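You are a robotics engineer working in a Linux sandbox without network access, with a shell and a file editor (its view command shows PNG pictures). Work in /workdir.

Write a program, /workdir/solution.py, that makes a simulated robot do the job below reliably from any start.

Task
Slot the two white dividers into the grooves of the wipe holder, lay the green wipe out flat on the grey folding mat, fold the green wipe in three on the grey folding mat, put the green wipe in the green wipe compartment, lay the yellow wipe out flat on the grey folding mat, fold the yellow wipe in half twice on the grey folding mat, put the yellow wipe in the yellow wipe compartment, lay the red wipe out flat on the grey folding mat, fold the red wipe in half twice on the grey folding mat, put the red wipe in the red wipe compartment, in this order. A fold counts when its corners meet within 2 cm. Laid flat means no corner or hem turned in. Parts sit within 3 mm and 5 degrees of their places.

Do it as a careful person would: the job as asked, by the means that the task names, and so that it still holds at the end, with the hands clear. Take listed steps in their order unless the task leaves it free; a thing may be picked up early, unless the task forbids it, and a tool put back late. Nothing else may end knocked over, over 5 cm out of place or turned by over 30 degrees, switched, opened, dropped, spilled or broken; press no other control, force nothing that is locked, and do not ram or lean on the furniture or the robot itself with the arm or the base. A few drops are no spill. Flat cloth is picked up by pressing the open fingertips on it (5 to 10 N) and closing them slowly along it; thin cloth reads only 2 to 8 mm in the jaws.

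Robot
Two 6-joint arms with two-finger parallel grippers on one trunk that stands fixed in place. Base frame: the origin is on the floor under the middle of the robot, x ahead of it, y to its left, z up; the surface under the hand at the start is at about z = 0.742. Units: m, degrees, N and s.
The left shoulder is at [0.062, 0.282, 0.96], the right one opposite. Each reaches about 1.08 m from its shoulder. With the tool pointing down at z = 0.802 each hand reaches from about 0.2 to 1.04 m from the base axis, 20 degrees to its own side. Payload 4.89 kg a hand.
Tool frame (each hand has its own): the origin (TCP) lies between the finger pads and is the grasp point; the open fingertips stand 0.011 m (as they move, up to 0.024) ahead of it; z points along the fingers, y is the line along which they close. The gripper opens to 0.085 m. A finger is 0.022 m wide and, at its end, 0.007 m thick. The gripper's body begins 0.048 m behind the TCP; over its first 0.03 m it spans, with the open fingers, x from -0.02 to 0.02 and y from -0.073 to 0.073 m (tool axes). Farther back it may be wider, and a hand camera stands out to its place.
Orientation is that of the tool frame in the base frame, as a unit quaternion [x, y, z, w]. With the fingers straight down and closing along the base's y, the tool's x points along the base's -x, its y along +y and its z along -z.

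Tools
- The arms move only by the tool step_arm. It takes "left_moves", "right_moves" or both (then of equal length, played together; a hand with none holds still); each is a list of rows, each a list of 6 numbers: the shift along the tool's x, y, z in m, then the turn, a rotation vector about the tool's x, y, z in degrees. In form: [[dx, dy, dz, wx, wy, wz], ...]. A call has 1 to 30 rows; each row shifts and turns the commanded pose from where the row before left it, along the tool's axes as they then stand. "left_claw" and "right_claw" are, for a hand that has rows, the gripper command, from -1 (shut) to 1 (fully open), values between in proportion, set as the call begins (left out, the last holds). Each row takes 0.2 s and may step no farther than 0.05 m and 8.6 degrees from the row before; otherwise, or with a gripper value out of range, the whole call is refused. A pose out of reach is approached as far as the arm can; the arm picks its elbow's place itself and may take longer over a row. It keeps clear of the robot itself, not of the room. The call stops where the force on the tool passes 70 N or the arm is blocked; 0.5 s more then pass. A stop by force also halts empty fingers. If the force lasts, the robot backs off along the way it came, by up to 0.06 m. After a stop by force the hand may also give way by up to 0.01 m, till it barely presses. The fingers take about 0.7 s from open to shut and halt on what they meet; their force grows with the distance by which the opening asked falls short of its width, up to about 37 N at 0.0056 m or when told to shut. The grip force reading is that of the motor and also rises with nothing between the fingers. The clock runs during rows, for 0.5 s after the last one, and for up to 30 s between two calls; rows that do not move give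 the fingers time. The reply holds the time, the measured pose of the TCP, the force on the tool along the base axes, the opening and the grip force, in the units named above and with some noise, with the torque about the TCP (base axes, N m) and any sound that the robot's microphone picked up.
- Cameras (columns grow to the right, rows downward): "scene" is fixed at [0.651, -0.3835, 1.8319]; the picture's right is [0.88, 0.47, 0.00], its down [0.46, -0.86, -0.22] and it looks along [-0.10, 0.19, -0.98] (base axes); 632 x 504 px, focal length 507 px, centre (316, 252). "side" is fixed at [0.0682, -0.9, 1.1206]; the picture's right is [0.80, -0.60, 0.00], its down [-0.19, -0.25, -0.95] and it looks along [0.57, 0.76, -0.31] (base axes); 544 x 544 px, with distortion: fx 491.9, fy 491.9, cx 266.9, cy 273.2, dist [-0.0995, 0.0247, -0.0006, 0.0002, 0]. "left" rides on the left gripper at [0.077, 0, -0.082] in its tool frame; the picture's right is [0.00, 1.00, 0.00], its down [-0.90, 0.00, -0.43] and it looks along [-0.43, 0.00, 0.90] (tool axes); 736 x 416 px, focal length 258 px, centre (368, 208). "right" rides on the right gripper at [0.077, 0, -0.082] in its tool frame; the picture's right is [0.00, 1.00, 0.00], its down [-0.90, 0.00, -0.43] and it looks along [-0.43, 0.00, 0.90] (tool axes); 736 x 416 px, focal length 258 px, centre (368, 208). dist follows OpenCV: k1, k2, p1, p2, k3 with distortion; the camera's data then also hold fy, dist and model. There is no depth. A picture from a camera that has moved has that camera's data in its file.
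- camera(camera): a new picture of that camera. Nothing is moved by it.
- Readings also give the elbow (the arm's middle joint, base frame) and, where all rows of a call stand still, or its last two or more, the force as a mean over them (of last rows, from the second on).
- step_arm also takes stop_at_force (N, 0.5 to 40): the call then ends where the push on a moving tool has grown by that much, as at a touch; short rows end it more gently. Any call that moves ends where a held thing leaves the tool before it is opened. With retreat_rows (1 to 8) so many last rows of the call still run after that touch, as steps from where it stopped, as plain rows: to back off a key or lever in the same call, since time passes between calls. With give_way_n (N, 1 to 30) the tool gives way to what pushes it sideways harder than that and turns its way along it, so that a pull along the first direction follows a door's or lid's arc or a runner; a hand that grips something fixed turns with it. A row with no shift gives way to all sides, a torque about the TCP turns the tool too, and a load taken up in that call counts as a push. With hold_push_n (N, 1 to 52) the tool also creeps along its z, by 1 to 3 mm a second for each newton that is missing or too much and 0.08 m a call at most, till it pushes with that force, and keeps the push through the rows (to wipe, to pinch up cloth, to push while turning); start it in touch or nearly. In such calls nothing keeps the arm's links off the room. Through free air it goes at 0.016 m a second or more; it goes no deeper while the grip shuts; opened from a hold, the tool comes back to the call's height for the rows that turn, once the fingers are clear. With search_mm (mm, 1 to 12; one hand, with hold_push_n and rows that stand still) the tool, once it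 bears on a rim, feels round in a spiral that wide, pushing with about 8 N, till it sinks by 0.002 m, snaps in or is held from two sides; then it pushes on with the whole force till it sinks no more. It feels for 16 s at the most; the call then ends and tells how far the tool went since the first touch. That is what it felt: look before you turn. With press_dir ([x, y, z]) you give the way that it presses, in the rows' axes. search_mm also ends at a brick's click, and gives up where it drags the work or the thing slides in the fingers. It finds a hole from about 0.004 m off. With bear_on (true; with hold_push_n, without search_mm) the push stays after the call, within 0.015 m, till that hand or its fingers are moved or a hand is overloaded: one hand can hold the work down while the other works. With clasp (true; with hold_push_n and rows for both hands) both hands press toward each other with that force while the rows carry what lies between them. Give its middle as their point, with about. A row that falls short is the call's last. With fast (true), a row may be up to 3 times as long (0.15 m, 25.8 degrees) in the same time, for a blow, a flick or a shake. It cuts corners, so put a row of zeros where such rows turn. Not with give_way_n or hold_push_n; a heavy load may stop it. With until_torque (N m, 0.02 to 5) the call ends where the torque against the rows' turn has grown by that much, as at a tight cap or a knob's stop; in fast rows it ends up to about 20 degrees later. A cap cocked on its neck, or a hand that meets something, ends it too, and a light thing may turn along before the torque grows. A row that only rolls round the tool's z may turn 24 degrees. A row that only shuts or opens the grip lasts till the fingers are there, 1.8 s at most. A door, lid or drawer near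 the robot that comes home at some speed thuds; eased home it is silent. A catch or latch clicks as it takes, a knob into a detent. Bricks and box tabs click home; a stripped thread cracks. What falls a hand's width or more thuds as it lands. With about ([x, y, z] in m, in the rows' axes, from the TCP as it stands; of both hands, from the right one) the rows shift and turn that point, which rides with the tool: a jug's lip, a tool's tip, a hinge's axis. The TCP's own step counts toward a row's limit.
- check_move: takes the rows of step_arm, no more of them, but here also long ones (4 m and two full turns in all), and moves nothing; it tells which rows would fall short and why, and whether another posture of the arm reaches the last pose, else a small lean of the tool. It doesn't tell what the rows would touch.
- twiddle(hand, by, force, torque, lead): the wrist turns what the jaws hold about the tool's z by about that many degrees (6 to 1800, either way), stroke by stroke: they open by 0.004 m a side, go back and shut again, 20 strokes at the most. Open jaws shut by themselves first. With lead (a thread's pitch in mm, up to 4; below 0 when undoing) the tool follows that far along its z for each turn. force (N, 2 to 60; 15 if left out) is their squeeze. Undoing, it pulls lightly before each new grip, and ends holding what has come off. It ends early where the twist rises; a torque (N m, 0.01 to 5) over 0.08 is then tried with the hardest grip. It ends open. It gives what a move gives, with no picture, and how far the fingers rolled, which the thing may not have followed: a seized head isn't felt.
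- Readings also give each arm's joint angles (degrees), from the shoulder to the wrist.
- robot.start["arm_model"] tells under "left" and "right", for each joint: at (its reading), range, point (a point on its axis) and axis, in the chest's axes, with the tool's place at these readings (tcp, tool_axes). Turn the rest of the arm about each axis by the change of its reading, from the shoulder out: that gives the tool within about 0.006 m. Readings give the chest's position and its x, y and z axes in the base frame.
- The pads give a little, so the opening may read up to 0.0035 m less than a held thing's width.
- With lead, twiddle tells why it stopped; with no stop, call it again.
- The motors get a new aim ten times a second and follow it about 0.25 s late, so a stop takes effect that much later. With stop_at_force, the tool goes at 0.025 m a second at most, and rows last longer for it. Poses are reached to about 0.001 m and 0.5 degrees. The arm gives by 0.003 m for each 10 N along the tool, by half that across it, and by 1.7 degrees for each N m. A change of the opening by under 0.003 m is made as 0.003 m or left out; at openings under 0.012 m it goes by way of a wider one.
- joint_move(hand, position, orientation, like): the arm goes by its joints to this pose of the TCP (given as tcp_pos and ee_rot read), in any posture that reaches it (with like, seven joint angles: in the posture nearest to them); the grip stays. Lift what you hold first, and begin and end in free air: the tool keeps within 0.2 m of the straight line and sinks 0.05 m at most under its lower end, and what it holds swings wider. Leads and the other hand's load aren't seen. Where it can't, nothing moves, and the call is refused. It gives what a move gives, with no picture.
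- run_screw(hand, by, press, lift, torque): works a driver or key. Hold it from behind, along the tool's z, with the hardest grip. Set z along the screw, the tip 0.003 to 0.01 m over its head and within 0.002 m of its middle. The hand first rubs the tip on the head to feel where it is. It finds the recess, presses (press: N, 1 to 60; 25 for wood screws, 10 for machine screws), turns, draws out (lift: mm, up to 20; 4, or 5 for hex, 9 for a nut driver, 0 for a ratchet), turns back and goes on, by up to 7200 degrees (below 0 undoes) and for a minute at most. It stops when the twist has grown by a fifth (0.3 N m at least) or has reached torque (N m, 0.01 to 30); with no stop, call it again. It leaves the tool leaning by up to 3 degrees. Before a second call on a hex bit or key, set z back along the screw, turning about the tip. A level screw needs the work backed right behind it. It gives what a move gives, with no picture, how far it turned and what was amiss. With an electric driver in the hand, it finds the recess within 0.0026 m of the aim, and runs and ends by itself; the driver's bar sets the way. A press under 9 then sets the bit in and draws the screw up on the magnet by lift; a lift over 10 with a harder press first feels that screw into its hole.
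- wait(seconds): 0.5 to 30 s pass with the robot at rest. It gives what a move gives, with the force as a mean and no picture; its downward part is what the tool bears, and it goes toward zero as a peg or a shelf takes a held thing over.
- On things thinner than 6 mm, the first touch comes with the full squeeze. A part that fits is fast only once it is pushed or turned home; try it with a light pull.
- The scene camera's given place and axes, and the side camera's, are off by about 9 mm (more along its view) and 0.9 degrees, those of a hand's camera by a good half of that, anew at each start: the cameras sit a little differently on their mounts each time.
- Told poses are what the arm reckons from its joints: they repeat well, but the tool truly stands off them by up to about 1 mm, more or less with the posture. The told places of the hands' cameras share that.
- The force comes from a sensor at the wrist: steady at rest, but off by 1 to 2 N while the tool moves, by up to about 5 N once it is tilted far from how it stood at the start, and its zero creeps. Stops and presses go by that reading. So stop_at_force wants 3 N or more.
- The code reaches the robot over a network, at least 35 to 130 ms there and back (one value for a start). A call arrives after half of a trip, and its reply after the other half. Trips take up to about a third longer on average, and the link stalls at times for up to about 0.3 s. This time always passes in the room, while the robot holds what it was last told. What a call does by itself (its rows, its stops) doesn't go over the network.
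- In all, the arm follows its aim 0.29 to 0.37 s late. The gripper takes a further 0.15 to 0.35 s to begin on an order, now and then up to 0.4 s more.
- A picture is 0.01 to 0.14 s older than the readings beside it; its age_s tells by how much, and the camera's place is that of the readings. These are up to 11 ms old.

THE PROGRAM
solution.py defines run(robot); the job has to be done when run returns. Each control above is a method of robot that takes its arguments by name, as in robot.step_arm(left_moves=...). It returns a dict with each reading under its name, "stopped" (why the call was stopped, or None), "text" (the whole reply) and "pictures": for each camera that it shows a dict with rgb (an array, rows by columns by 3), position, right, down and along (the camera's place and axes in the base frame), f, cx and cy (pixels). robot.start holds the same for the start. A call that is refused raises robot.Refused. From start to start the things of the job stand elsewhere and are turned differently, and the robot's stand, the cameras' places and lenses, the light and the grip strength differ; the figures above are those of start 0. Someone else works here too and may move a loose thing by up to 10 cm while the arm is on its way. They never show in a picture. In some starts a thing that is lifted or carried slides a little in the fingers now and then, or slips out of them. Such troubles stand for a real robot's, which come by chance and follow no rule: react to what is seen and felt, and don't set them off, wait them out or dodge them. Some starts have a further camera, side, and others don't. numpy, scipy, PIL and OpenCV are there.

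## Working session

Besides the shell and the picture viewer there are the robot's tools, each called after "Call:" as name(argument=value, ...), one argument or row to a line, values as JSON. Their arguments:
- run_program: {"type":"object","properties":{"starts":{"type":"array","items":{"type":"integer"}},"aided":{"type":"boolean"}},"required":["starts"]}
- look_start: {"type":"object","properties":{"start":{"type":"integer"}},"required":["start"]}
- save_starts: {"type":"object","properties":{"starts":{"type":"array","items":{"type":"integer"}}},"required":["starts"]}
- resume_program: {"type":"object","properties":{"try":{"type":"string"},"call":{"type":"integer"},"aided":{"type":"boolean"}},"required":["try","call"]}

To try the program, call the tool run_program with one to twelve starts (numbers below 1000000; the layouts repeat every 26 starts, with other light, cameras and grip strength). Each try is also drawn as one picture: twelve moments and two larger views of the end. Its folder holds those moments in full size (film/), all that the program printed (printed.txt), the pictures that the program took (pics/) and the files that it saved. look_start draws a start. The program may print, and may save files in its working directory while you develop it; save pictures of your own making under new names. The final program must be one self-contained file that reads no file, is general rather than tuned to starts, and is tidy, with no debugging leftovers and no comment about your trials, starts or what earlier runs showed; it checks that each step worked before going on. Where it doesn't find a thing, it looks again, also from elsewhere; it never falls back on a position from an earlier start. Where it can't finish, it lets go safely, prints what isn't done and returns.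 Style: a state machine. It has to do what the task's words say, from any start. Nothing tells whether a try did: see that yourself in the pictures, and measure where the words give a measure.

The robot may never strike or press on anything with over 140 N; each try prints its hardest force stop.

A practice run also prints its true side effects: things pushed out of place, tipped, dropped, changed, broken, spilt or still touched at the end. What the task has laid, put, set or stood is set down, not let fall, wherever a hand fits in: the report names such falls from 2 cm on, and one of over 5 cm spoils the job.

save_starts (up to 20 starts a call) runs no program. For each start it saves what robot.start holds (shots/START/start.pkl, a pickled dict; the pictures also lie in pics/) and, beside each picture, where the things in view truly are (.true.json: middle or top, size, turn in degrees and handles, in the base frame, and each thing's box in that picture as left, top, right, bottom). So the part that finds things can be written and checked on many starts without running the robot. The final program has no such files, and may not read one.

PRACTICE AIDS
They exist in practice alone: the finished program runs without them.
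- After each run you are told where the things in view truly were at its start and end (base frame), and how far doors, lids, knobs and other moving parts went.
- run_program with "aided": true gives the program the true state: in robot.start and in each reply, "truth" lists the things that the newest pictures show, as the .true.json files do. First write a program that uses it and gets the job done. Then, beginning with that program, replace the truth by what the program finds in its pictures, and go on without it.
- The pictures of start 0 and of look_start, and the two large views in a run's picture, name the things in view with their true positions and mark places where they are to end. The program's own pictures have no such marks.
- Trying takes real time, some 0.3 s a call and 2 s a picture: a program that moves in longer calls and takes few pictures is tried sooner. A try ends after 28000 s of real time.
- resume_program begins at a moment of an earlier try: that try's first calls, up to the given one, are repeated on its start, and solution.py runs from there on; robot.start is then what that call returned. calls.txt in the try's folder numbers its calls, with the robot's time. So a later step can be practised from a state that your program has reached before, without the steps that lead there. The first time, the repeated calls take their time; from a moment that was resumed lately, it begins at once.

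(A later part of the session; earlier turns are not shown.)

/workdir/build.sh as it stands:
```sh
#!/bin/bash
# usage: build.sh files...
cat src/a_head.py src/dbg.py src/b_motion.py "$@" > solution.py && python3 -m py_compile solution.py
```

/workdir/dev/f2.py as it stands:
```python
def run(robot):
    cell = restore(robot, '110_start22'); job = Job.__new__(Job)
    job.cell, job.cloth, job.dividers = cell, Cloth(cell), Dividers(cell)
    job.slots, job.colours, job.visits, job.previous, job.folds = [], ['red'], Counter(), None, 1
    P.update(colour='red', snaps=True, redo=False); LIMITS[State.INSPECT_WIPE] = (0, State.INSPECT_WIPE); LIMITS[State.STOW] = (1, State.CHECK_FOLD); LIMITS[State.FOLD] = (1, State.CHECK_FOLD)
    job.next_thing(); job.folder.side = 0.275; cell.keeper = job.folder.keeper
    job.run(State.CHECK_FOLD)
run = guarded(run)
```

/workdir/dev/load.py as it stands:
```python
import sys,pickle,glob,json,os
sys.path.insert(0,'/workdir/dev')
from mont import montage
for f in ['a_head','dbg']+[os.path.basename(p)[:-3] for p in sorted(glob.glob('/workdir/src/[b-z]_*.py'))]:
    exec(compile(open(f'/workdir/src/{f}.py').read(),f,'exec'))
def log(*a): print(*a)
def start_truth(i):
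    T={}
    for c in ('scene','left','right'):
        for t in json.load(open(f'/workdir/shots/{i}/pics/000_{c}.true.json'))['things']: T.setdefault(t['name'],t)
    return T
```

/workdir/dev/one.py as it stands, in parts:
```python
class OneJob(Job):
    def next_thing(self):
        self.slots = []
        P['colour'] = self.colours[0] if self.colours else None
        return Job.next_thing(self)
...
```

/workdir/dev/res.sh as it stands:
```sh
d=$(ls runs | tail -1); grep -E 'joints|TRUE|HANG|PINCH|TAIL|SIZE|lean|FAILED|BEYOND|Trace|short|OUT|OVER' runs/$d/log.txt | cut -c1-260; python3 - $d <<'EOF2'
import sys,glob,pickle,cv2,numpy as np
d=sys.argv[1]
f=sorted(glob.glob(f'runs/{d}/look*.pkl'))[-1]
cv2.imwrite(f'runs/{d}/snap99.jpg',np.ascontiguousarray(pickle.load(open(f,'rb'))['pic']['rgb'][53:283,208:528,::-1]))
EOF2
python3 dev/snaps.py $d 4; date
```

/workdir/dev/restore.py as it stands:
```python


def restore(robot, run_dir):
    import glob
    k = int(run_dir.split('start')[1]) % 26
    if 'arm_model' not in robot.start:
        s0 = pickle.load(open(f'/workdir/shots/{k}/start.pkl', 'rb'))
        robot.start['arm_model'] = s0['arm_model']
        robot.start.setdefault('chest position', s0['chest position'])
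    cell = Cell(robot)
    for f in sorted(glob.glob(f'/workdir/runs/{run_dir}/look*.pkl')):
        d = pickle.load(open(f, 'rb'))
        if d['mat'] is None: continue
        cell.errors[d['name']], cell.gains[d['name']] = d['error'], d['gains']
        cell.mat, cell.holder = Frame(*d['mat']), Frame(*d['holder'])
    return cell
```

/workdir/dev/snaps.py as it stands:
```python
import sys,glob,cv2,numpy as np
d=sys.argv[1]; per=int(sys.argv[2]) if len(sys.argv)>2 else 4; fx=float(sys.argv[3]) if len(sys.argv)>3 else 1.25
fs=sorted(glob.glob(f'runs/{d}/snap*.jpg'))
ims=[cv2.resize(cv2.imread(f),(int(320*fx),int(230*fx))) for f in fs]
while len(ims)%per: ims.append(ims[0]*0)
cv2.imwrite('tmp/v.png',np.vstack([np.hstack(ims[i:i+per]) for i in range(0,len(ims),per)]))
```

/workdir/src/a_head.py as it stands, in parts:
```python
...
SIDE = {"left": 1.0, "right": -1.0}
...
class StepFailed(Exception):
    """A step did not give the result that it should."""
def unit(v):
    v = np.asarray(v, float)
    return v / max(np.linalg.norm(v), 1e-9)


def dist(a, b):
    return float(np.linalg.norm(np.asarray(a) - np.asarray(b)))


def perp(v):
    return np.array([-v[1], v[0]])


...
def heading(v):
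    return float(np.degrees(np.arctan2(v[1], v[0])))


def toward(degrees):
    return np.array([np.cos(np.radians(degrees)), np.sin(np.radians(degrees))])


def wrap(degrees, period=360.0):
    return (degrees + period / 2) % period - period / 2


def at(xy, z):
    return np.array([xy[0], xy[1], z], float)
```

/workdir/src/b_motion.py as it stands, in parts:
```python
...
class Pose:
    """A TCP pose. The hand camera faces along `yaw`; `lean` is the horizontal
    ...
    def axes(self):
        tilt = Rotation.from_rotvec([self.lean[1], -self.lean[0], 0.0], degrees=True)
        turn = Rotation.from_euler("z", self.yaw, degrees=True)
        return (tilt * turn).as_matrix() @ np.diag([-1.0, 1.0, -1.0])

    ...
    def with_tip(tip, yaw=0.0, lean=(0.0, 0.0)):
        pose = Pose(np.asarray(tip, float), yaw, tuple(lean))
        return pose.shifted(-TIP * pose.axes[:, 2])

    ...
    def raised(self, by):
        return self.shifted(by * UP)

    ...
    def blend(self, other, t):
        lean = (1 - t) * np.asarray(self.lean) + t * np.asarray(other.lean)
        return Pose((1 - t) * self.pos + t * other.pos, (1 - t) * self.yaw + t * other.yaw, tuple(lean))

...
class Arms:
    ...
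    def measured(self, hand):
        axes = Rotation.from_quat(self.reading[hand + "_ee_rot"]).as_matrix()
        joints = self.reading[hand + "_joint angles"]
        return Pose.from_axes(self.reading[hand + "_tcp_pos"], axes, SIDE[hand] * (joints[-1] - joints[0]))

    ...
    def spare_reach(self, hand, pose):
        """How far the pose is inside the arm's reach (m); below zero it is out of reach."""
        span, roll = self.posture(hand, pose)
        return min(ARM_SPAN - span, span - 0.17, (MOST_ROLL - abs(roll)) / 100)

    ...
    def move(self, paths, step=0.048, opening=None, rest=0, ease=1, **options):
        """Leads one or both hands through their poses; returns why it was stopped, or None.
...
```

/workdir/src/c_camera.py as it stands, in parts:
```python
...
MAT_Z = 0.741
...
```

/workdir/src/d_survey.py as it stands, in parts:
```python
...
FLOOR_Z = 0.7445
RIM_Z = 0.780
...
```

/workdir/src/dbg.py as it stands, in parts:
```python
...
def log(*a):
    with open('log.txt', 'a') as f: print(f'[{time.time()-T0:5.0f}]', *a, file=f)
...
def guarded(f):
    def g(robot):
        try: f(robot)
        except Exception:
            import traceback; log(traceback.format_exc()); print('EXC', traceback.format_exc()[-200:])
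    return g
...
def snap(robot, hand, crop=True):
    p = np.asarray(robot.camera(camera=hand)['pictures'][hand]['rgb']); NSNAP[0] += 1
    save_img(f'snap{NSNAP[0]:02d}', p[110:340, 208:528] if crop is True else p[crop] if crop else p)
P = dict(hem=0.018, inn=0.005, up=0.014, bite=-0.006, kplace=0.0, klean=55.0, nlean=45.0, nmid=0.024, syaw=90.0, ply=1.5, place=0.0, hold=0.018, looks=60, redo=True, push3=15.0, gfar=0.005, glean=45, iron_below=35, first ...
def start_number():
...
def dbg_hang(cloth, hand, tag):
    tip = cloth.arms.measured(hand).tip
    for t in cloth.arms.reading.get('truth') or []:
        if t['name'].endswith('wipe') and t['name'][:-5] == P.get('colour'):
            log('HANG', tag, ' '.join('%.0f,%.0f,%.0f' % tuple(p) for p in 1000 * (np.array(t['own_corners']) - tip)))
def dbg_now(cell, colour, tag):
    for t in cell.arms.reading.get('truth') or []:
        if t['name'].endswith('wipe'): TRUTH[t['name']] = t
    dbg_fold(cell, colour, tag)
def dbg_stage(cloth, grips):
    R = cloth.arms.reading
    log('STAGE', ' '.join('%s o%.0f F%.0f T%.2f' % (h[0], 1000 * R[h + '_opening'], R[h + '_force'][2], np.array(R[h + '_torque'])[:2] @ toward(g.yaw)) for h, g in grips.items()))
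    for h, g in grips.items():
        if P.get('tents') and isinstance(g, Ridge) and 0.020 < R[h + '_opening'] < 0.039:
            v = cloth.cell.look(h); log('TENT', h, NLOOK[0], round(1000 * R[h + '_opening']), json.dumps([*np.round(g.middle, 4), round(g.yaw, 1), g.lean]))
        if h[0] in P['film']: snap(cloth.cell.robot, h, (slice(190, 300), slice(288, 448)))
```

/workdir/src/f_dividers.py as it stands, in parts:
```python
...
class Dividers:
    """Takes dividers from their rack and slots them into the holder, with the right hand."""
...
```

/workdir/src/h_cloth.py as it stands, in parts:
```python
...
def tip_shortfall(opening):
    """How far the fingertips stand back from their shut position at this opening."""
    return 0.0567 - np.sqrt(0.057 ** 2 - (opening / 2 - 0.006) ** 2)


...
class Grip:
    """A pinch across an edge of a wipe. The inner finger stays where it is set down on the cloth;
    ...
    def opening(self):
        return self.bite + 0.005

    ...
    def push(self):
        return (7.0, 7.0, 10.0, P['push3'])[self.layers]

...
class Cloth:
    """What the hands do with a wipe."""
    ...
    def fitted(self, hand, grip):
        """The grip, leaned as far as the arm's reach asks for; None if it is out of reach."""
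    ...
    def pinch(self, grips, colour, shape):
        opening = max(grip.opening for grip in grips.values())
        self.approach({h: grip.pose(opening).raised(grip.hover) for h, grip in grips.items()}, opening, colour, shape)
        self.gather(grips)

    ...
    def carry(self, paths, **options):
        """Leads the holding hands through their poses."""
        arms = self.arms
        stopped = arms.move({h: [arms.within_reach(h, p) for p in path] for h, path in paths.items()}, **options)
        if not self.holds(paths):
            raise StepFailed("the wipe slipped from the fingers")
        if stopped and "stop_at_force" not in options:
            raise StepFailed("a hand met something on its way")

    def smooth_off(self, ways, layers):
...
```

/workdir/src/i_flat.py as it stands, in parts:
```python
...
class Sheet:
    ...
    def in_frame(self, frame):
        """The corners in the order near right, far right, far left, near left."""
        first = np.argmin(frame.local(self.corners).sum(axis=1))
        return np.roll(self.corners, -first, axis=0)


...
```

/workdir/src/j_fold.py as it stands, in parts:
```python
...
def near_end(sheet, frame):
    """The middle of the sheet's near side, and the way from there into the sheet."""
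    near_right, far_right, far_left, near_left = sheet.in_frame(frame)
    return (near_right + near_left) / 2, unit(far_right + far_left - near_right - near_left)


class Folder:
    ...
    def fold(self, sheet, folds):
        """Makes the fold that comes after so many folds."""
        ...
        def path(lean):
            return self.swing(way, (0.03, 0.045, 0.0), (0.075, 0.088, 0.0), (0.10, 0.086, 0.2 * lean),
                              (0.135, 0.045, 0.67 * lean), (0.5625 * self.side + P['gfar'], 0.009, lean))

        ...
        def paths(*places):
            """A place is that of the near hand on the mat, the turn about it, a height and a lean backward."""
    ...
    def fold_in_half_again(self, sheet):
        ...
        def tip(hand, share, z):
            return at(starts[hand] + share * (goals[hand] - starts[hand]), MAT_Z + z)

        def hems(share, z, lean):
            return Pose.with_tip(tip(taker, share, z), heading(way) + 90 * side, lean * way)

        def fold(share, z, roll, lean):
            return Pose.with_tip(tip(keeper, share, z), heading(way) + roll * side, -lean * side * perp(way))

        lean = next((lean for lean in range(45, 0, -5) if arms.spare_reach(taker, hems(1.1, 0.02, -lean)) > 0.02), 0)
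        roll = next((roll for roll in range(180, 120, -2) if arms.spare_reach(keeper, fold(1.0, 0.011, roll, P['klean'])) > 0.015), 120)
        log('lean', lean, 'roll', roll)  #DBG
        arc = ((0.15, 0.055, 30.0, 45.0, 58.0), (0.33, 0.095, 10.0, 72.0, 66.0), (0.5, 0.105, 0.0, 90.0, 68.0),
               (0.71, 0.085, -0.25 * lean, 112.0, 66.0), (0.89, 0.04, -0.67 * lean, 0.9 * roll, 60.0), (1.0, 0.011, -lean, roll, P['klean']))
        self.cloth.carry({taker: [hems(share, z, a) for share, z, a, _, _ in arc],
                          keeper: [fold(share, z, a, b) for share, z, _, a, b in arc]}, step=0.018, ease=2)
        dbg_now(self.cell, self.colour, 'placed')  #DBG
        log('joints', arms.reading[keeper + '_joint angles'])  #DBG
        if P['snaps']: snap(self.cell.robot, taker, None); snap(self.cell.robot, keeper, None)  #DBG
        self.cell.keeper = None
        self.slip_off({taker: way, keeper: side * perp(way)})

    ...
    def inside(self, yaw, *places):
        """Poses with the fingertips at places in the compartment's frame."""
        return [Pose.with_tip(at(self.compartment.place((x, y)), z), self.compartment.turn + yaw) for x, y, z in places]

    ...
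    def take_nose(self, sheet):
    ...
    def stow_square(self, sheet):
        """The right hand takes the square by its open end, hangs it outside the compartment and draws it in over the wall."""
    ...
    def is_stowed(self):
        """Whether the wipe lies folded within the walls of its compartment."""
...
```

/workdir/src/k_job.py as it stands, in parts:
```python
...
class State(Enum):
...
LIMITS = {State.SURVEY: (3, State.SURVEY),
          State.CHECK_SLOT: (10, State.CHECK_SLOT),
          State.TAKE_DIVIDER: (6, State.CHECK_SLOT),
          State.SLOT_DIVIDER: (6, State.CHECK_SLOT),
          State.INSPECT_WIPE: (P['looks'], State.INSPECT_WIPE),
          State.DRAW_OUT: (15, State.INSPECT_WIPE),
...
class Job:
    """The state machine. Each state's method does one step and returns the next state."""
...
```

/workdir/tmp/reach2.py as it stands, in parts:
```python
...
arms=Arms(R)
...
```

View /workdir/tmp/v.png

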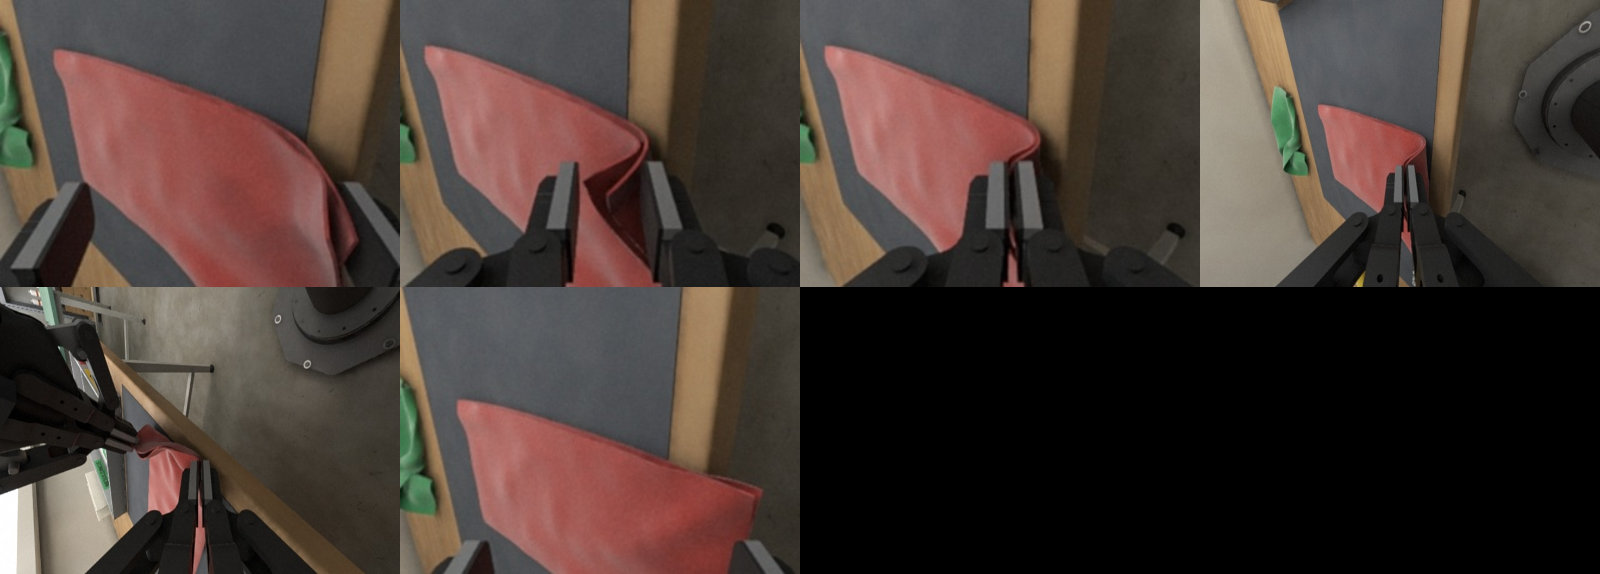

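```bash
cd /workdir && cat > tmp/reach4.py <<'EOF'
exec(open('/workdir/tmp/reach2.py').read().split('def kp')[0])
ARC=((0.15,0.055,28,-20,42),(0.33,0.095,58,-18,56),(0.5,0.105,88,-8,64),(0.71,0.085,115,0,64))
for m in mats:
  m=np.array(m); side=1 if m[1]<0.015 else -1
  k='left' if side>0 else 'right'
  def f(share,z,roll,back,lean): return Pose.with_tip(at(m+(-0.2+share*0.247,side*0.07),MAT_Z+z),side*roll,(back,-side*lean))
  l0=next(l for l in range(45,0,-5) if arms.spare_reach(k,f(0,0.008,0,0,l))>0.02)
  roll=next(r for r in range(180,120,-2) if arms.spare_reach(k,f(1,0.011,r,0,55))>0.015)
  ps=[f(0,0.008,0,0,l0)]+[f(*a) for a in ARC]+[f(0.89,0.04,0.9*roll,0,60),f(1,0.011,roll,0,55)]
  row=[]
  for a,b in zip(ps,ps[1:]):
    row.append('%.0f'%min(1000*arms.spare_reach(k,a.blend(b,t)) for t in np.linspace(0,1,6)))
  print(m,l0,roll,row,'inplane',[round(float(np.degrees(np.arcsin(p.axes[1,0])))) for p in ps],'flip',[round(float(np.degrees(np.arctan2(p.axes[2,0],-p.axes[0,0])))) for p in ps])
EOF
python3 tmp/reach4.py
```

```text
[ 0.49 -0.01] 30 168 ['26', '112', '116', '116', '132', '23'] inplane [0, -14, -24, -26, -23, -14, -7] flip [0, 37, 65, 92, 117, 155, 170]
[0.49 0.04] 40 162 ['24', '124', '122', '122', '143', '22'] inplane [0, 14, 24, 26, 23, 16, 10] flip [0, 37, 65, 92, 117, 150, 165]
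[ 0.54 -0.01] 45 168 ['34', '159', '166', '166', '182', '24'] inplane [0, -14, -24, -26, -23, -14, -7] flip [0, 37, 65, 92, 117, 155, 170]
[ 0.54 -0.06] 45 158 ['70', '179', '177', '177', '195', '32'] inplane [0, -14, -24, -26, -23, -18, -12] flip [0, 37, 65, 92, 117, 146, 162]
[ 0.54 -0.1 ] 45 152 ['102', '199', '194', '194', '166', '24'] inplane [0, -14, -24, -26, -23, -20, -16] flip [0, 37, 65, 92, 117, 141, 156]
[ 0.59 -0.1 ] 45 154 ['140', '243', '241', '241', '164', '18'] inplane [0, -14, -24, -26, -23, -19, -15] flip [0, 37, 65, 92, 117, 143, 158]
[0.64 0.04] 45 164 ['143', '265', '270', '270', '196', '20'] inplane [0, 14, 24, 26, 23, 16, 9] flip [0, 37, 65, 92, 117, 151, 167]
[ 0.64 -0.1 ] 45 154 ['180', '288', '288', '288', '177', '29'] inplane [0, -14, -24, -26, -23, -19, -15] flip [0, 37, 65, 92, 117, 143, 158]
[ 0.69 -0.1 ] 45 156 ['222', '296', '296', '280', '170', '20'] inplane [0, -14, -24, -26, -23, -19, -13] flip [0, 37, 65, 92, 117, 144, 160]
```

```bash
cd /workdir && python3 - <<'EOF'
p='src/j_fold.py'; s=open(p).read()
old=s[s.index('        def fold(share, z, roll, lean):'):s.index("        dbg_now(self.cell, self.colour, 'placed')")]
s=s.replace(old,'''        def fold(share, z, roll, back, lean):
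            return Pose.with_tip(tip(keeper, share, z), heading(way) + roll * side, -back * way - lean * side * perp(way))

        lean = next((lean for lean in range(45, 0, -5) if arms.spare_reach(taker, hems(1.1, 0.02, -lean)) > 0.02), 0)
        roll = next((roll for roll in range(180, 120, -2) if arms.spare_reach(keeper, fold(1.0, 0.011, roll, 0.0, P['klean'])) > 0.015), 120)
        log('lean', lean, 'roll', roll)  #DBG
        arc = ((0.15, 0.055), (0.33, 0.095), (0.5, 0.105), (0.71, 0.085), (0.89, 0.04), (1.0, 0.011))
        leans = (30.0, 10.0, 0.0, -0.25 * lean, -0.67 * lean, -lean)
        turns = ((28.0, 20.0, 42.0), (58.0, 18.0, 56.0), (88.0, 8.0, 64.0), (115.0, 0.0, 64.0), (0.9 * roll, 0.0, 60.0), (roll, 0.0, P['klean']))
        self.cloth.carry({taker: [hems(*place, lean) for place, lean in zip(arc, leans)],
                          keeper: [fold(*place, *turn) for place, turn in zip(arc, turns)]}, step=0.018, ease=2)
''')
open(p,'w').write(s)
p='src/h_cloth.py'; s=open(p).read()
s=s.replace('''        if stopped and "stop_at_force" not in options:
            raise StepFailed("a hand met something on its way")
''','''        short = max(dist(arms.measured(h).tip, path[-1].tip) for h, path in paths.items())
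        if (stopped or short > 0.02) and "stop_at_force" not in options:
            raise StepFailed("a hand was held up on its way")
''')
open(p,'w').write(s)
EOF
./build.sh src/[c-k]_*.py dev/restore.py dev/f2.py
```

```text
(no output)
```

Call:
resume_program(
  try="110_start22",
  call=80,
  aided=true,
)

```text
start 22: the program ran to its end; ended at 195 s after 42 calls; force stops 0; side effects: none; picture: runs/112_start22/film.png
truly, at the start (base frame, m): white divider middle [0.701, -0.365, 0.78], turned -90.0 degrees; white divider middle [0.745, -0.365, 0.78], turned -90.0 degrees; green wipe middle [0.773, 0.044, 0.754], its own corners [[0.785, 0.085, 0.741], [0.719, 0.136, 0.751], [0.746, -0.054, 0.741], [0.843, -0.058, 0.743]], 34% lying open; grey folding mat top [0.488, -0.005, 0.741], turned -90.0 degrees; green wipe compartment top [0.594, -0.373, 0.744], turned -90.0 degrees; yellow wipe middle [0.43, 0.308, 0.756], its own corners [[0.41, 0.272, 0.741], [0.478, 0.209, 0.756], [0.455, 0.411, 0.741], [0.35, 0.363, 0.742]], 28% lying open; yellow wipe compartment top [0.432, -0.287, 0.744], turned -90.0 degrees; red wipe middle [0.723, 0.383, 0.755], its own corners [[0.694, 0.367, 0.741], [0.645, 0.306, 0.748], [0.828, 0.4, 0.741], [0.799, 0.49, 0.742]], 35% lying open; red wipe compartment top [0.432, -0.459, 0.744], turned -90.0 degrees
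truly, at the end (base frame, m): white divider middle [0.701, -0.365, 0.78], turned -90.0 degrees; white divider middle [0.745, -0.365, 0.78], turned -90.0 degrees; green wipe middle [0.773, 0.044, 0.754], its own corners [[0.785, 0.085, 0.741], [0.719, 0.136, 0.751], [0.746, -0.054, 0.741], [0.843, -0.058, 0.743]], 34% lying open; grey folding mat top [0.488, -0.005, 0.741], turned -90.0 degrees; green wipe compartment top [0.594, -0.373, 0.744], turned -90.0 degrees; yellow wipe middle [0.43, 0.308, 0.756], its own corners [[0.41, 0.272, 0.741], [0.478, 0.209, 0.755], [0.455, 0.411, 0.741], [0.35, 0.363, 0.742]], 28% lying open; yellow wipe compartment top [0.432, -0.287, 0.744], turned -90.0 degrees; red wipe middle [0.405, -0.468, 0.761], its own corners [[0.29, -0.515, 0.746], [0.332, -0.489, 0.759], [0.379, -0.38, 0.745], [0.38, -0.392, 0.748]], 28% lying open; red wipe compartment top [0.432, -0.459, 0.744], turned -90.0 degrees
Done.
```

```bash
cd /workdir && bash dev/res.sh | head -40
```

```text
[    9] TRUE look1 r 0.51 -214,-51,4 63,-55,6 64,-54,2 -214,-50,-6 max2d 1 3d 10
[    9] OUT [[-212, -54], [64, -58], [64, 80], [-217, 89]]
[    9] SIZE 1 [[1.0, 6.0], [5.0, 1.0]] miss [ 2.  5.  1. 19.] dent [2. 1. 2. 2.]
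[    9] OVER 22 22
[   50] PINCH face 0.0023 0.0023
[   50] TRUE pinched r 0.49 -186,-43,27 63,-55,6 64,-54,2 -191,-41,32 max2d 5 3d 7
[   50] lean 45 roll 170
[   73] TRUE placed r 0.25 58,-48,15 65,-54,5 64,-54,1 65,-46,23 max2d 9 3d 23
[   73] joints [0.9, 40.6, 0.0, 123.4, 163.4, 35.0, 169.0]
[   88] TRUE look2 r 0.26 62,-50,8 65,-54,4 64,-54,1 65,-50,16 max2d 5 3d 16
[   88] OUT [[-73, -62], [66, -54], [60, 84], [-74, 84]]
[   88] SIZE 2 [[2.0, -3.0], [9.0, 0.0]] miss [ 2.  1. -0.  2.] dent [0. 1. 1. 0.]
[  116] PINCH nose 0.0115
[  116] TRUE pinched r 0.26 62,-50,9 65,-54,4 64,-54,1 64,-50,16 max2d 5 3d 16
[  142] HANG high 0.0027 -71,-50,-209 41,-41,-198 14,54,-133 -9,51,-118
[  165] TRUE STOWED r 0.28 -198,-511,5 -156,-485,18 -109,-376,4 -108,-388,7 max2d 12 3d 12
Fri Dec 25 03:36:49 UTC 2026
```

View /workdir/tmp/v.png

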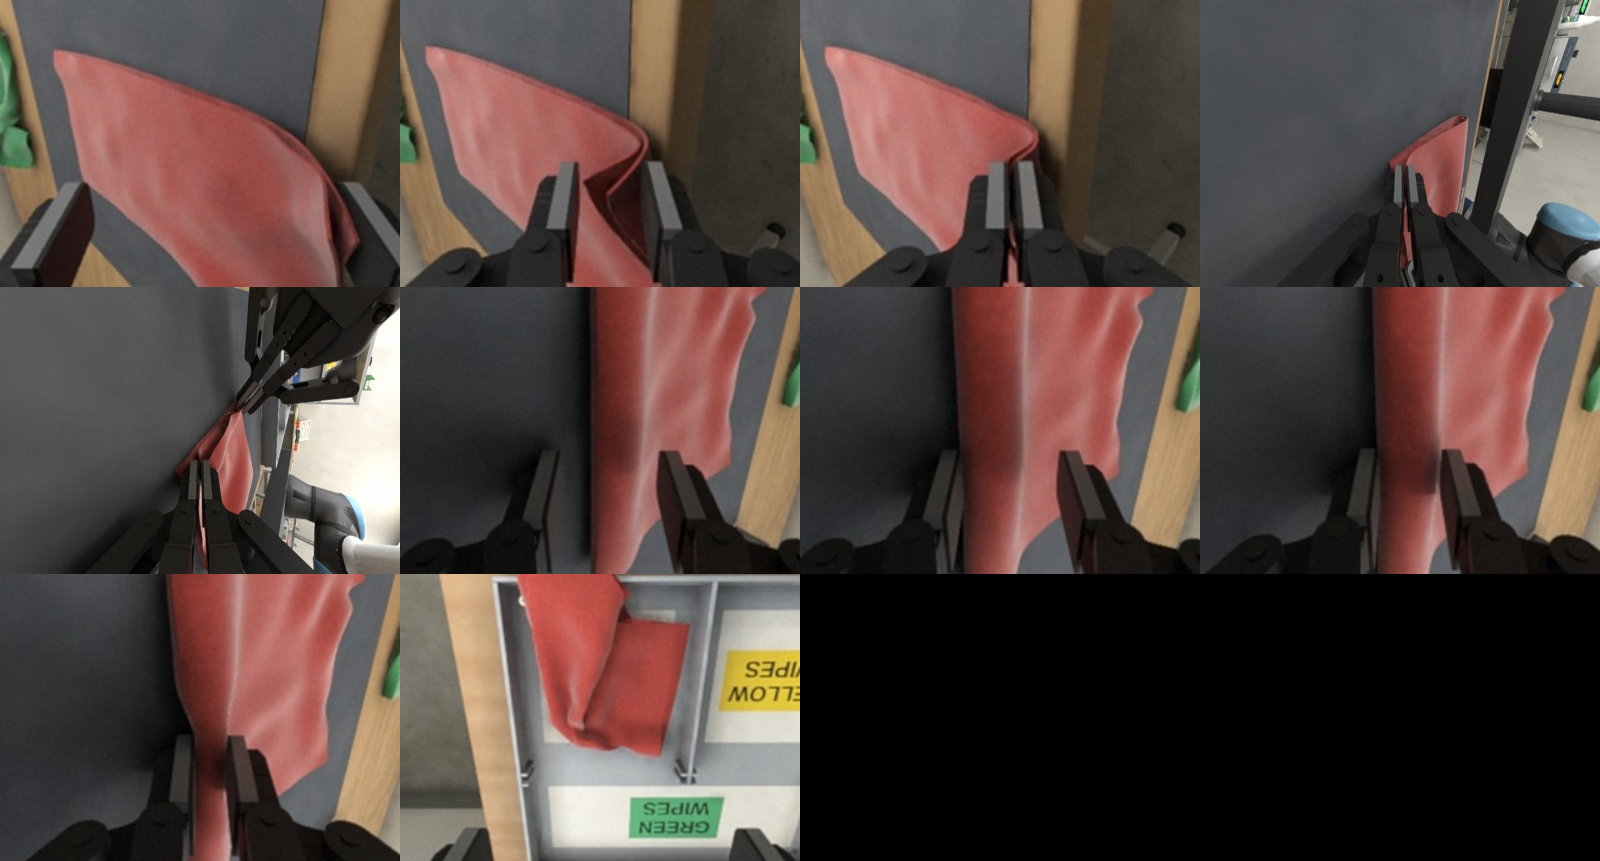

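```bash
cd /workdir && ls old; for v in old/src_v[5-8]; do echo "== $v"; awk '/def (stow_square|take_square|take_nose|scoop)/,/def is_stowed/' $v/j_fold.py | grep -v '#DBG' | cut -c1-170 | head -24; done; cat tmp/scoop.py
```

```text
src_v1
src_v10
src_v11
src_v2
src_v3
src_v4
src_v5
src_v6
src_v7
src_v8
src_v9
== old/src_v5
== old/src_v6
    def stow_square(self, sheet):
        """The right hand takes the square by its last fold and draws it into its compartment."""
        near_right, far_right, far_left, near_left = sheet.in_frame(self.cell.mat)
        along, aside = unit(far_right - near_right), -P['spine'] if self.hems_far else P['spine']
        edge = (near_right + far_right) / 2 + aside * along
        width, to_lowest_hem = (abs(cross(unit(a - b), edge - b)) for a, b in ((far_left, near_left), self.lowest_hem))
        bite = (to_lowest_hem if abs(to_lowest_hem - width) < 0.012 else width) - UNGATHERED
        grip = Grip(edge, perp(along), heading(along), 4, bite=bite, spine=True)
        self.cloth.pinch({"right": grip}, self.colour, sheet.shape)
        self.cloth.drape_in("right", grip, self.compartment(), (width / 2, aside))

    def compartment(self):
        return Frame(self.cell.holder.place(LABELS[self.colour]), self.cell.holder.turn)

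    def is_stowed(self):
== old/src_v7
    def stow_square(self, sheet):
        """The right hand takes the square by its last fold and draws it into its compartment."""
        near_right, far_right, far_left, near_left = sheet.in_frame(self.cell.mat)
        along, aside = unit(far_right - near_right), -P['spine'] if self.hems_far else P['spine']
        edge = (near_right + far_right) / 2 + aside * along
        width, to_lowest_hem = (abs(cross(unit(a - b), edge - b)) for a, b in ((far_left, near_left), self.lowest_hem))
        bite = (to_lowest_hem if abs(to_lowest_hem - width) < 0.012 else width) - UNGATHERED
        grip = Grip(edge, perp(along), heading(along), 4, bite=bite, spine=True)
        self.cloth.pinch({"right": grip}, self.colour, sheet.shape)
        self.cloth.drape_in("right", grip, self.compartment(), (width / 2, aside))

    def compartment(self):
        return Frame(self.cell.holder.place(LABELS[self.colour]), self.cell.holder.turn)

    def is_stowed(self):
== old/src_v8
def scoop_pose(nose, inward, depth, opening, lean=35.0):
    """Slanted jaws around a fold that stands up; the lower finger skims the mat, `depth` inside the fold's nose."""
    angle = np.radians(lean)
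    tip = at(nose + depth * inward, MAT_Z + 0.0005 + FINGER * np.sin(angle))
    tip += max(opening, 0.004) / 2 * at(np.cos(angle) * inward, np.sin(angle))
    pose = Pose.with_tip(tip, wrap(heading(inward) - 90), lean * inward)
    return pose.shifted(tip_shortfall(opening) * pose.axes[:, 2])


class Folder:
    """Folds a wipe that lies flat on the mat and puts it in its compartment.
    A fold is made by pinching up its line with both hands and laying it down to one side."""

    def __init__(self, cell, cloth, colour):
        self.cell, self.arms, self.cloth, self.colour = cell, cell.arms, cloth, colour
        self.compartment = Frame(cell.holder.place(LABELS[colour]), cell.holder.turn)
        self.side = WIPE_SIDE
        x, y = np.clip(cell.mat.local(np.array(EASY_REACH)), (-0.02, -0.05), (0.08, 0.05))
        self.landings = ((x, 0.012), (x, y))        # where on the mat the two folds of a square are set down

    def has_size(self, sheet, folds, frame):
        """Whether the outline is that of the wipe after so many true folds."""
        excess = sheet.size_in(frame) - self.side * np.array(FOLDS[self.colour][folds])[:, None]
        return -0.03 < excess.min() and excess.max() < 0.025 and sheet.missing.max() < 0.025 and sheet.dents.max() < 0.015
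import glob,re,numpy as np
def parse(l):
    return np.array([[float(v) for v in p.split(',')] for p in re.findall(r'-?\d+,-?\d+,-?\d+',l)])
def spread(c,k): d=c[:,None,:k]-c[None,:,:k]; return np.linalg.norm(d,axis=-1).max()
rows=[]
for f in sorted(glob.glob('runs/0[89][0-9]_start*/log.txt')):
    last=None
    for l in open(f):
        if 'TRUE look2' in l: last=parse(l)
        if 'TRUE STOWED' in l and ' g ' not in l and last is not None:
            c=parse(l); rows.append((f.split('/')[1],spread(last,2),spread(c,2),spread(last,3),spread(c,3))); last=None
r=np.array([x[1:] for x in rows]); print(len(r))
for lo,hi in((0,12),(12,16),(16,20.5),(20.5,40)):
    m=(r[:,0]>=lo)&(r[:,0]<hi); print(lo,hi,m.sum(),'after 2d',np.sort(r[m,1]).round().astype(int).tolist(),'3d',np.sort(r[m,3]).round().astype(int).tolist())
```

```bash
cd /workdir && python3 - <<'EOF'
p='src/j_fold.py'; s=open(p).read()
old=s[s.index('    def stow_square(self, sheet):'):s.index('    def is_stowed(self):')]
s=s.replace(old,'''    def stow_square(self, sheet):
        """The right hand takes the square, hangs it outside the compartment and draws it in over the wall."""
        arms, mat, side = self.arms, self.cell.mat, SIDE[self.keeper]
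        near_right, far_right, far_left, near_left = corners = sheet.in_frame(mat)
        knot, nose_hem, crest_end, hems = (near_left, near_right, far_left, far_right) if side > 0 else (near_right, near_left, far_right, far_left)
        way, reach, how = 0.0, 0.070, P['how']
        if how == 'scoop':
            self.take_nose(sheet)
            inward = near_end(sheet, mat)[1]
        else:
            a, b = {'end': (hems, crest_end), 'hems': (hems, nose_hem), 'nose': (knot, nose_hem), 'crest': (knot, crest_end), 'knot': (knot, knot)}[how]
            edge = a + P['share'] * (b - a)
            inward = unit(sheet.middle - (a + b) / 2)
            if how == 'knot':
                way, reach = (45.0 if self.colour == 'red' else -45.0), 0.099
            yaw = heading(inward) - 90
            grip = Grip(edge, inward, wrap(yaw + 45, 180) - 45, 4, bite=P['sbite'])
            self.cloth.pinch({"right": self.cloth.fitted("right", grip) or grip}, self.colour, sheet.shape)
            self.bite = grip.bite
            dbg_now(self.cell, self.colour, 'pinched')  #DBG
            if P['snaps']: snap(self.cell.robot, 'right')  #DBG
        here = arms.aim["right"]
        yaw = wrap(here.yaw + way + 180 - heading(inward) + 30) - 30

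        def places(*places):
            return self.inside(yaw, *[(*(along * toward(way)), z) for along, z in places])

        lifted = [Pose.with_tip(at(here.tip[:2] + 0.02 * inward, MAT_Z + 0.06), here.yaw, 0.4 * np.asarray(here.lean)),
                  Pose.with_tip(at(here.tip[:2] + 0.85 * reach * inward, RIM_Z + 2.3 * reach), here.yaw)]
        self.cloth.carry({"right": lifted + places((-1.86 * reach, RIM_Z + 2.3 * reach))}, step=0.035, ease=3)
        dbg_hang(self.cloth, 'right', 'high %.4f' % self.arms.opening('right'))  #DBG
        if P['snaps']: snap(self.cell.robot, 'right', None)  #DBG
        self.cloth.carry({"right": places((-1.86 * reach, RIM_Z + 1.29 * reach), (-0.86 * reach, RIM_Z + 1.14 * reach),
                                          (0.14 * reach, RIM_Z + 0.035), (reach - 0.004 - self.bite, FLOOR_Z + 0.008))}, step=0.022, ease=2)
        if P['snaps']: snap(self.cell.robot, 'right')  #DBG
        if how == 'scoop':
            arms.grip(["right"], 0.02, rest=1)
            return arms.move({"right": arms.aim["right"].raised(0.08)}, step=0.02)
        arms.grip(["right"], 0.04)
        low, last = FLOOR_Z + 0.0075 - tip_shortfall(0.04), reach * (1.2 if how != 'knot' else 1.07) - 0.033
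        arms.move({"right": places((reach - 0.004 - self.bite, low), (last, low), (last, low + 0.07))}, step=0.014)

''')
open(p,'w').write(s)
p='src/h_cloth.py'; s=open(p).read()
s=s.replace("return (7.0, 7.0, 10.0, P['push3'])[self.layers]","return (7.0, 7.0, 10.0, P['push3'], P['push3'])[self.layers]")
open(p,'w').write(s)
p='src/dbg.py'; s=open(p).read()
s=s.replace("P = dict(","P = dict(how='end', share=0.5, sbite=0.037, ")
open(p,'w').write(s)
EOF
cat > dev/f3.py <<'EOF'
def run(robot):
    cell = restore(robot, RUN); job = Job.__new__(Job)
    job.cell, job.cloth, job.dividers = cell, Cloth(cell), Dividers(cell)
    job.slots, job.colours, job.visits, job.previous, job.folds = [], [COLOUR], Counter(), None, 2
    P.update(colour=COLOUR, snaps=True, redo=False, **EXTRA); LIMITS[State.INSPECT_WIPE] = (0, State.INSPECT_WIPE); LIMITS[State.STOW] = (1, State.CHECK_FOLD)
    job.next_thing(); job.folder.side = 0.275
    job.run(State.CHECK_FOLD)
run = guarded(run)
EOF
cat > dev/b3.sh <<'EOF'
echo "RUN, COLOUR, EXTRA = '$1', '$2', dict($3)" > dev/x3.py; ./build.sh src/[c-k]_*.py dev/restore.py dev/x3.py dev/f3.py
EOF
bash dev/b3.sh 112_start22 red "how='end'"; sed -n 92,106p runs/112_start22/calls.txt | tr '\n' ';'; grep -n STATE runs/112_start22/log.txt
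```

```text
92 149.9 s step_arm;93 150.0 s camera;94 156.0 s step_arm;95 156.1 s camera;96 156.2 s camera;97 157.3 s step_arm;98 159.3 s step_arm;99 160.3 s step_arm;100 163.0 s step_arm;101 163.1 s camera;102 165.6 s step_arm;103 165.7 s camera;104 166.8 s step_arm;105 167.0 s camera;106 168.3 s step_arm;1:[    2] STATE CHECK_FOLD ['red'] 136
7:[    9] STATE FOLD ['red'] 138
26:[   85] STATE CHECK_FOLD ['red'] 159
33:[   88] STATE STOW ['red'] 163
52:[  162] STATE CHECK_STOWED ['red'] 191
```

Call:
resume_program(
  try="112_start22",
  call=100,
  aided=true,
)

```text
start 22: the program ran to its end; ended at 197 s after 22 calls; force stops 0; side effects: none; picture: runs/113_start22/film.png
truly, at the start (base frame, m): white divider middle [0.701, -0.365, 0.78], turned -90.0 degrees; white divider middle [0.745, -0.365, 0.78], turned -90.0 degrees; green wipe middle [0.773, 0.044, 0.754], its own corners [[0.785, 0.085, 0.741], [0.719, 0.136, 0.751], [0.746, -0.054, 0.741], [0.843, -0.058, 0.743]], 34% lying open; grey folding mat top [0.488, -0.005, 0.741], turned -90.0 degrees; green wipe compartment top [0.594, -0.373, 0.744], turned -90.0 degrees; yellow wipe middle [0.43, 0.308, 0.756], its own corners [[0.41, 0.272, 0.741], [0.478, 0.209, 0.756], [0.455, 0.411, 0.741], [0.35, 0.363, 0.742]], 28% lying open; yellow wipe compartment top [0.432, -0.287, 0.744], turned -90.0 degrees; red wipe middle [0.723, 0.383, 0.755], its own corners [[0.694, 0.367, 0.741], [0.645, 0.306, 0.748], [0.828, 0.4, 0.741], [0.799, 0.49, 0.742]], 35% lying open; red wipe compartment top [0.432, -0.459, 0.744], turned -90.0 degrees
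truly, at the end (base frame, m): white divider middle [0.701, -0.365, 0.78], turned -90.0 degrees; white divider middle [0.745, -0.365, 0.78], turned -90.0 degrees; green wipe middle [0.773, 0.044, 0.754], its own corners [[0.785, 0.085, 0.741], [0.719, 0.136, 0.751], [0.746, -0.054, 0.741], [0.843, -0.058, 0.743]], 34% lying open; grey folding mat top [0.488, -0.005, 0.741], turned -90.0 degrees; green wipe compartment top [0.594, -0.373, 0.744], turned -90.0 degrees; yellow wipe middle [0.43, 0.308, 0.756], its own corners [[0.41, 0.272, 0.741], [0.478, 0.209, 0.755], [0.455, 0.411, 0.741], [0.35, 0.363, 0.742]], 28% lying open; yellow wipe compartment top [0.432, -0.287, 0.744], turned -90.0 degrees; red wipe middle [0.43, -0.468, 0.752], its own corners [[0.508, -0.516, 0.747], [0.512, -0.518, 0.745], [0.421, -0.542, 0.745], [0.505, -0.519, 0.753]], 26% lying open; red wipe compartment top [0.432, -0.459, 0.744], turned -90.0 degrees
Done.
```

```bash
cd /workdir && bash dev/res.sh | head -40; bash dev/b3.sh 112_start22 red "how='knot'"
```

```text
[   75] TRUE look2 r 0.26 62,-50,8 65,-54,4 64,-54,1 65,-50,16 max2d 5 3d 16
[   75] OUT [[-73, -62], [66, -54], [60, 84], [-73, 84]]
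[   75] SIZE 2 [[2.0, -4.0], [9.0, 1.0]] miss [ 2.  1. -1.  2.] dent [0. 1. 1. 0.]
[  120] PINCH [('r', 4, 0, 0.0101)]
[  120] TRUE pinched r 0.23 51,-41,31 64,-39,8 63,-35,6 54,-38,37 max2d 13 3d 32
[  140] HANG high 0.0067 28,-47,16 33,-41,10 69,-52,-135 27,-46,23
[  169] TRUE STOWED r 0.26 20,-512,6 24,-514,4 -67,-538,4 17,-515,12 max2d 7 3d 11
[  169] BEYOND -1 [-1. -6.]
[  169] SIZE -1 [[9.0, -8.0], [15.0, -3.0]] miss [ 4. 11.  2.  8.] dent [1. 2. 5. 3.]
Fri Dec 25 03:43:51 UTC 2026
```

View /workdir/tmp/v.png

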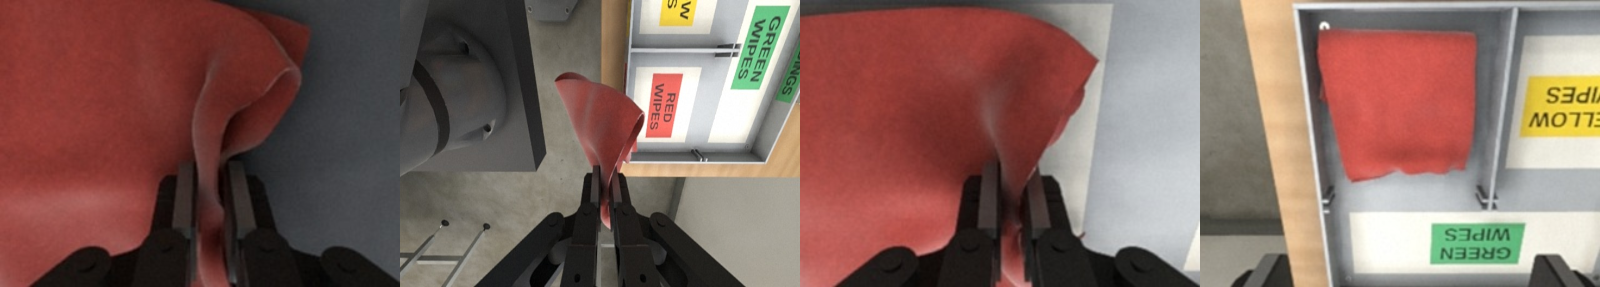

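Call:
resume_program(
  try="112_start22",
  call=100,
  aided=true,
)

```text
start 22: the program ran to its end; ended at 199 s after 22 calls; force stops 0; side effects: none; picture: runs/114_start22/film.png
truly, at the start (base frame, m): white divider middle [0.701, -0.365, 0.78], turned -90.0 degrees; white divider middle [0.745, -0.365, 0.78], turned -90.0 degrees; green wipe middle [0.773, 0.044, 0.754], its own corners [[0.785, 0.085, 0.741], [0.719, 0.136, 0.751], [0.746, -0.054, 0.741], [0.843, -0.058, 0.743]], 34% lying open; grey folding mat top [0.488, -0.005, 0.741], turned -90.0 degrees; green wipe compartment top [0.594, -0.373, 0.744], turned -90.0 degrees; yellow wipe middle [0.43, 0.308, 0.756], its own corners [[0.41, 0.272, 0.741], [0.478, 0.209, 0.756], [0.455, 0.411, 0.741], [0.35, 0.363, 0.742]], 28% lying open; yellow wipe compartment top [0.432, -0.287, 0.744], turned -90.0 degrees; red wipe middle [0.723, 0.383, 0.755], its own corners [[0.694, 0.367, 0.741], [0.645, 0.306, 0.748], [0.828, 0.4, 0.741], [0.799, 0.49, 0.742]], 35% lying open; red wipe compartment top [0.432, -0.459, 0.744], turned -90.0 degrees
truly, at the end (base frame, m): white divider middle [0.701, -0.365, 0.78], turned -90.0 degrees; white divider middle [0.745, -0.365, 0.78], turned -90.0 degrees; green wipe middle [0.773, 0.044, 0.754], its own corners [[0.785, 0.085, 0.741], [0.719, 0.136, 0.751], [0.746, -0.054, 0.741], [0.843, -0.058, 0.743]], 34% lying open; grey folding mat top [0.488, -0.005, 0.741], turned -90.0 degrees; green wipe compartment top [0.594, -0.373, 0.744], turned -90.0 degrees; yellow wipe middle [0.43, 0.308, 0.756], its own corners [[0.41, 0.272, 0.741], [0.478, 0.209, 0.755], [0.455, 0.411, 0.741], [0.35, 0.363, 0.742]], 28% lying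 open; yellow wipe compartment top [0.432, -0.287, 0.744], turned -90.0 degrees; red wipe middle [0.425, -0.462, 0.749], its own corners [[0.375, -0.537, 0.749], [0.352, -0.521, 0.756], [0.349, -0.508, 0.757], [0.37, -0.531, 0.754]], 28% lying open; red wipe compartment top [0.432, -0.459, 0.744], turned -90.0 degrees
Done.
```

```bash
cd /workdir && bash dev/res.sh | head -40
```

```text
[    3] TRUE look2 r 0.26 62,-50,8 65,-54,4 64,-54,1 65,-50,16 max2d 5 3d 16
[    3] OUT [[-73, -62], [66, -54], [60, 84], [-73, 84]]
[    3] SIZE 2 [[2.0, -4.0], [9.0, 1.0]] miss [ 2.  1. -1.  2.] dent [0. 1. 1. 0.]
[   36] PINCH [('r', 4, 0, 0.0032)]
[   36] TRUE pinched r 0.24 61,-45,7 64,-53,4 63,-54,1 63,-44,14 max2d 10 3d 16
[   62] HANG high 0.0032 16,10,-158 -0,25,-165 -8,39,-163 4,-2,-157
[   96] TRUE STOWED r 0.28 -113,-533,8 -136,-517,15 -139,-504,16 -118,-527,13 max2d 39 3d 40
[   96] BEYOND -1 [-6. -5.]
[   96] SIZE -1 [[24.0, -0.0], [11.0, -5.0]] miss [ 3. 17.  6.  5.] dent [4. 3. 1. 2.]
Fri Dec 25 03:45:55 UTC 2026
```

View /workdir/tmp/v.png

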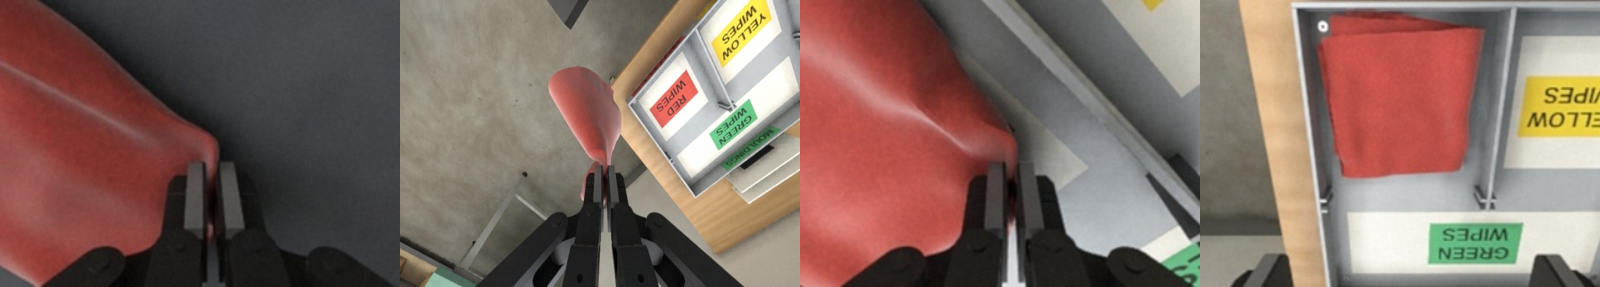

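```bash
cd /workdir && sed -i "s/P\['film'\]: snap(cloth.cell.robot, h, (slice(190, 300), slice(288, 448)))/P['film']: snap(cloth.cell.robot, h)/" src/dbg.py && bash dev/b3.sh 112_start22 red "how='nose', film='r'"
```

```text
(no output)
```

Call:
resume_program(
  try="112_start22",
  call=100,
  aided=true,
)

```text
start 22: the program ran to its end; ended at 199 s after 28 calls; force stops 0; side effects: none; picture: runs/115_start22/film.png
truly, at the start (base frame, m): white divider middle [0.701, -0.365, 0.78], turned -90.0 degrees; white divider middle [0.745, -0.365, 0.78], turned -90.0 degrees; green wipe middle [0.773, 0.044, 0.754], its own corners [[0.785, 0.085, 0.741], [0.719, 0.136, 0.751], [0.746, -0.054, 0.741], [0.843, -0.058, 0.743]], 34% lying open; grey folding mat top [0.488, -0.005, 0.741], turned -90.0 degrees; green wipe compartment top [0.594, -0.373, 0.744], turned -90.0 degrees; yellow wipe middle [0.43, 0.308, 0.756], its own corners [[0.41, 0.272, 0.741], [0.478, 0.209, 0.756], [0.455, 0.411, 0.741], [0.35, 0.363, 0.742]], 28% lying open; yellow wipe compartment top [0.432, -0.287, 0.744], turned -90.0 degrees; red wipe middle [0.723, 0.383, 0.755], its own corners [[0.694, 0.367, 0.741], [0.645, 0.306, 0.748], [0.828, 0.4, 0.741], [0.799, 0.49, 0.742]], 35% lying open; red wipe compartment top [0.432, -0.459, 0.744], turned -90.0 degrees
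truly, at the end (base frame, m): white divider middle [0.701, -0.365, 0.78], turned -90.0 degrees; white divider middle [0.745, -0.365, 0.78], turned -90.0 degrees; green wipe middle [0.773, 0.044, 0.754], its own corners [[0.785, 0.085, 0.741], [0.719, 0.136, 0.751], [0.746, -0.054, 0.741], [0.843, -0.058, 0.743]], 34% lying open; grey folding mat top [0.488, -0.005, 0.741], turned -90.0 degrees; green wipe compartment top [0.594, -0.373, 0.744], turned -90.0 degrees; yellow wipe middle [0.43, 0.308, 0.756], its own corners [[0.41, 0.272, 0.741], [0.478, 0.209, 0.755], [0.455, 0.411, 0.741], [0.35, 0.363, 0.742]], 28% lying open; yellow wipe compartment top [0.432, -0.287, 0.744], turned -90.0 degrees; red wipe middle [0.432, -0.455, 0.75], its own corners [[0.38, -0.388, 0.749], [0.363, -0.387, 0.748], [0.37, -0.384, 0.745], [0.374, -0.393, 0.755]], 24% lying open; red wipe compartment top [0.432, -0.459, 0.744], turned -90.0 degrees
Done.
```

```bash
cd /workdir && bash dev/res.sh | head -40
```

```text
[    4] TRUE look2 r 0.26 62,-50,8 65,-54,4 64,-54,1 65,-50,16 max2d 5 3d 16
[    4] OUT [[-73, -62], [66, -54], [60, 84], [-73, 84]]
[    4] SIZE 2 [[2.0, -4.0], [9.0, 1.0]] miss [ 2.  1. -1.  2.] dent [0. 1. 1. 0.]
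[   48] PINCH [('r', 4, 0, 0.0101)]
[   48] TRUE pinched r 0.24 62,-49,8 65,-54,4 64,-54,1 64,-49,15 max2d 6 3d 15
[   74] HANG high 0.0036 1,60,-112 9,59,-133 19,60,-128 -20,56,-113
[  102] TRUE STOWED r 0.24 -108,-384,8 -125,-383,7 -118,-380,4 -114,-389,14 max2d 17 3d 17
[  102] BEYOND -10 [-1.  2.]
[  102] SIZE -1 [[-1.0, -1.0], [4.0, -2.0]] miss [3. 7. 5. 3.] dent [0. 1. 2. 1.]
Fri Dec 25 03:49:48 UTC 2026
```

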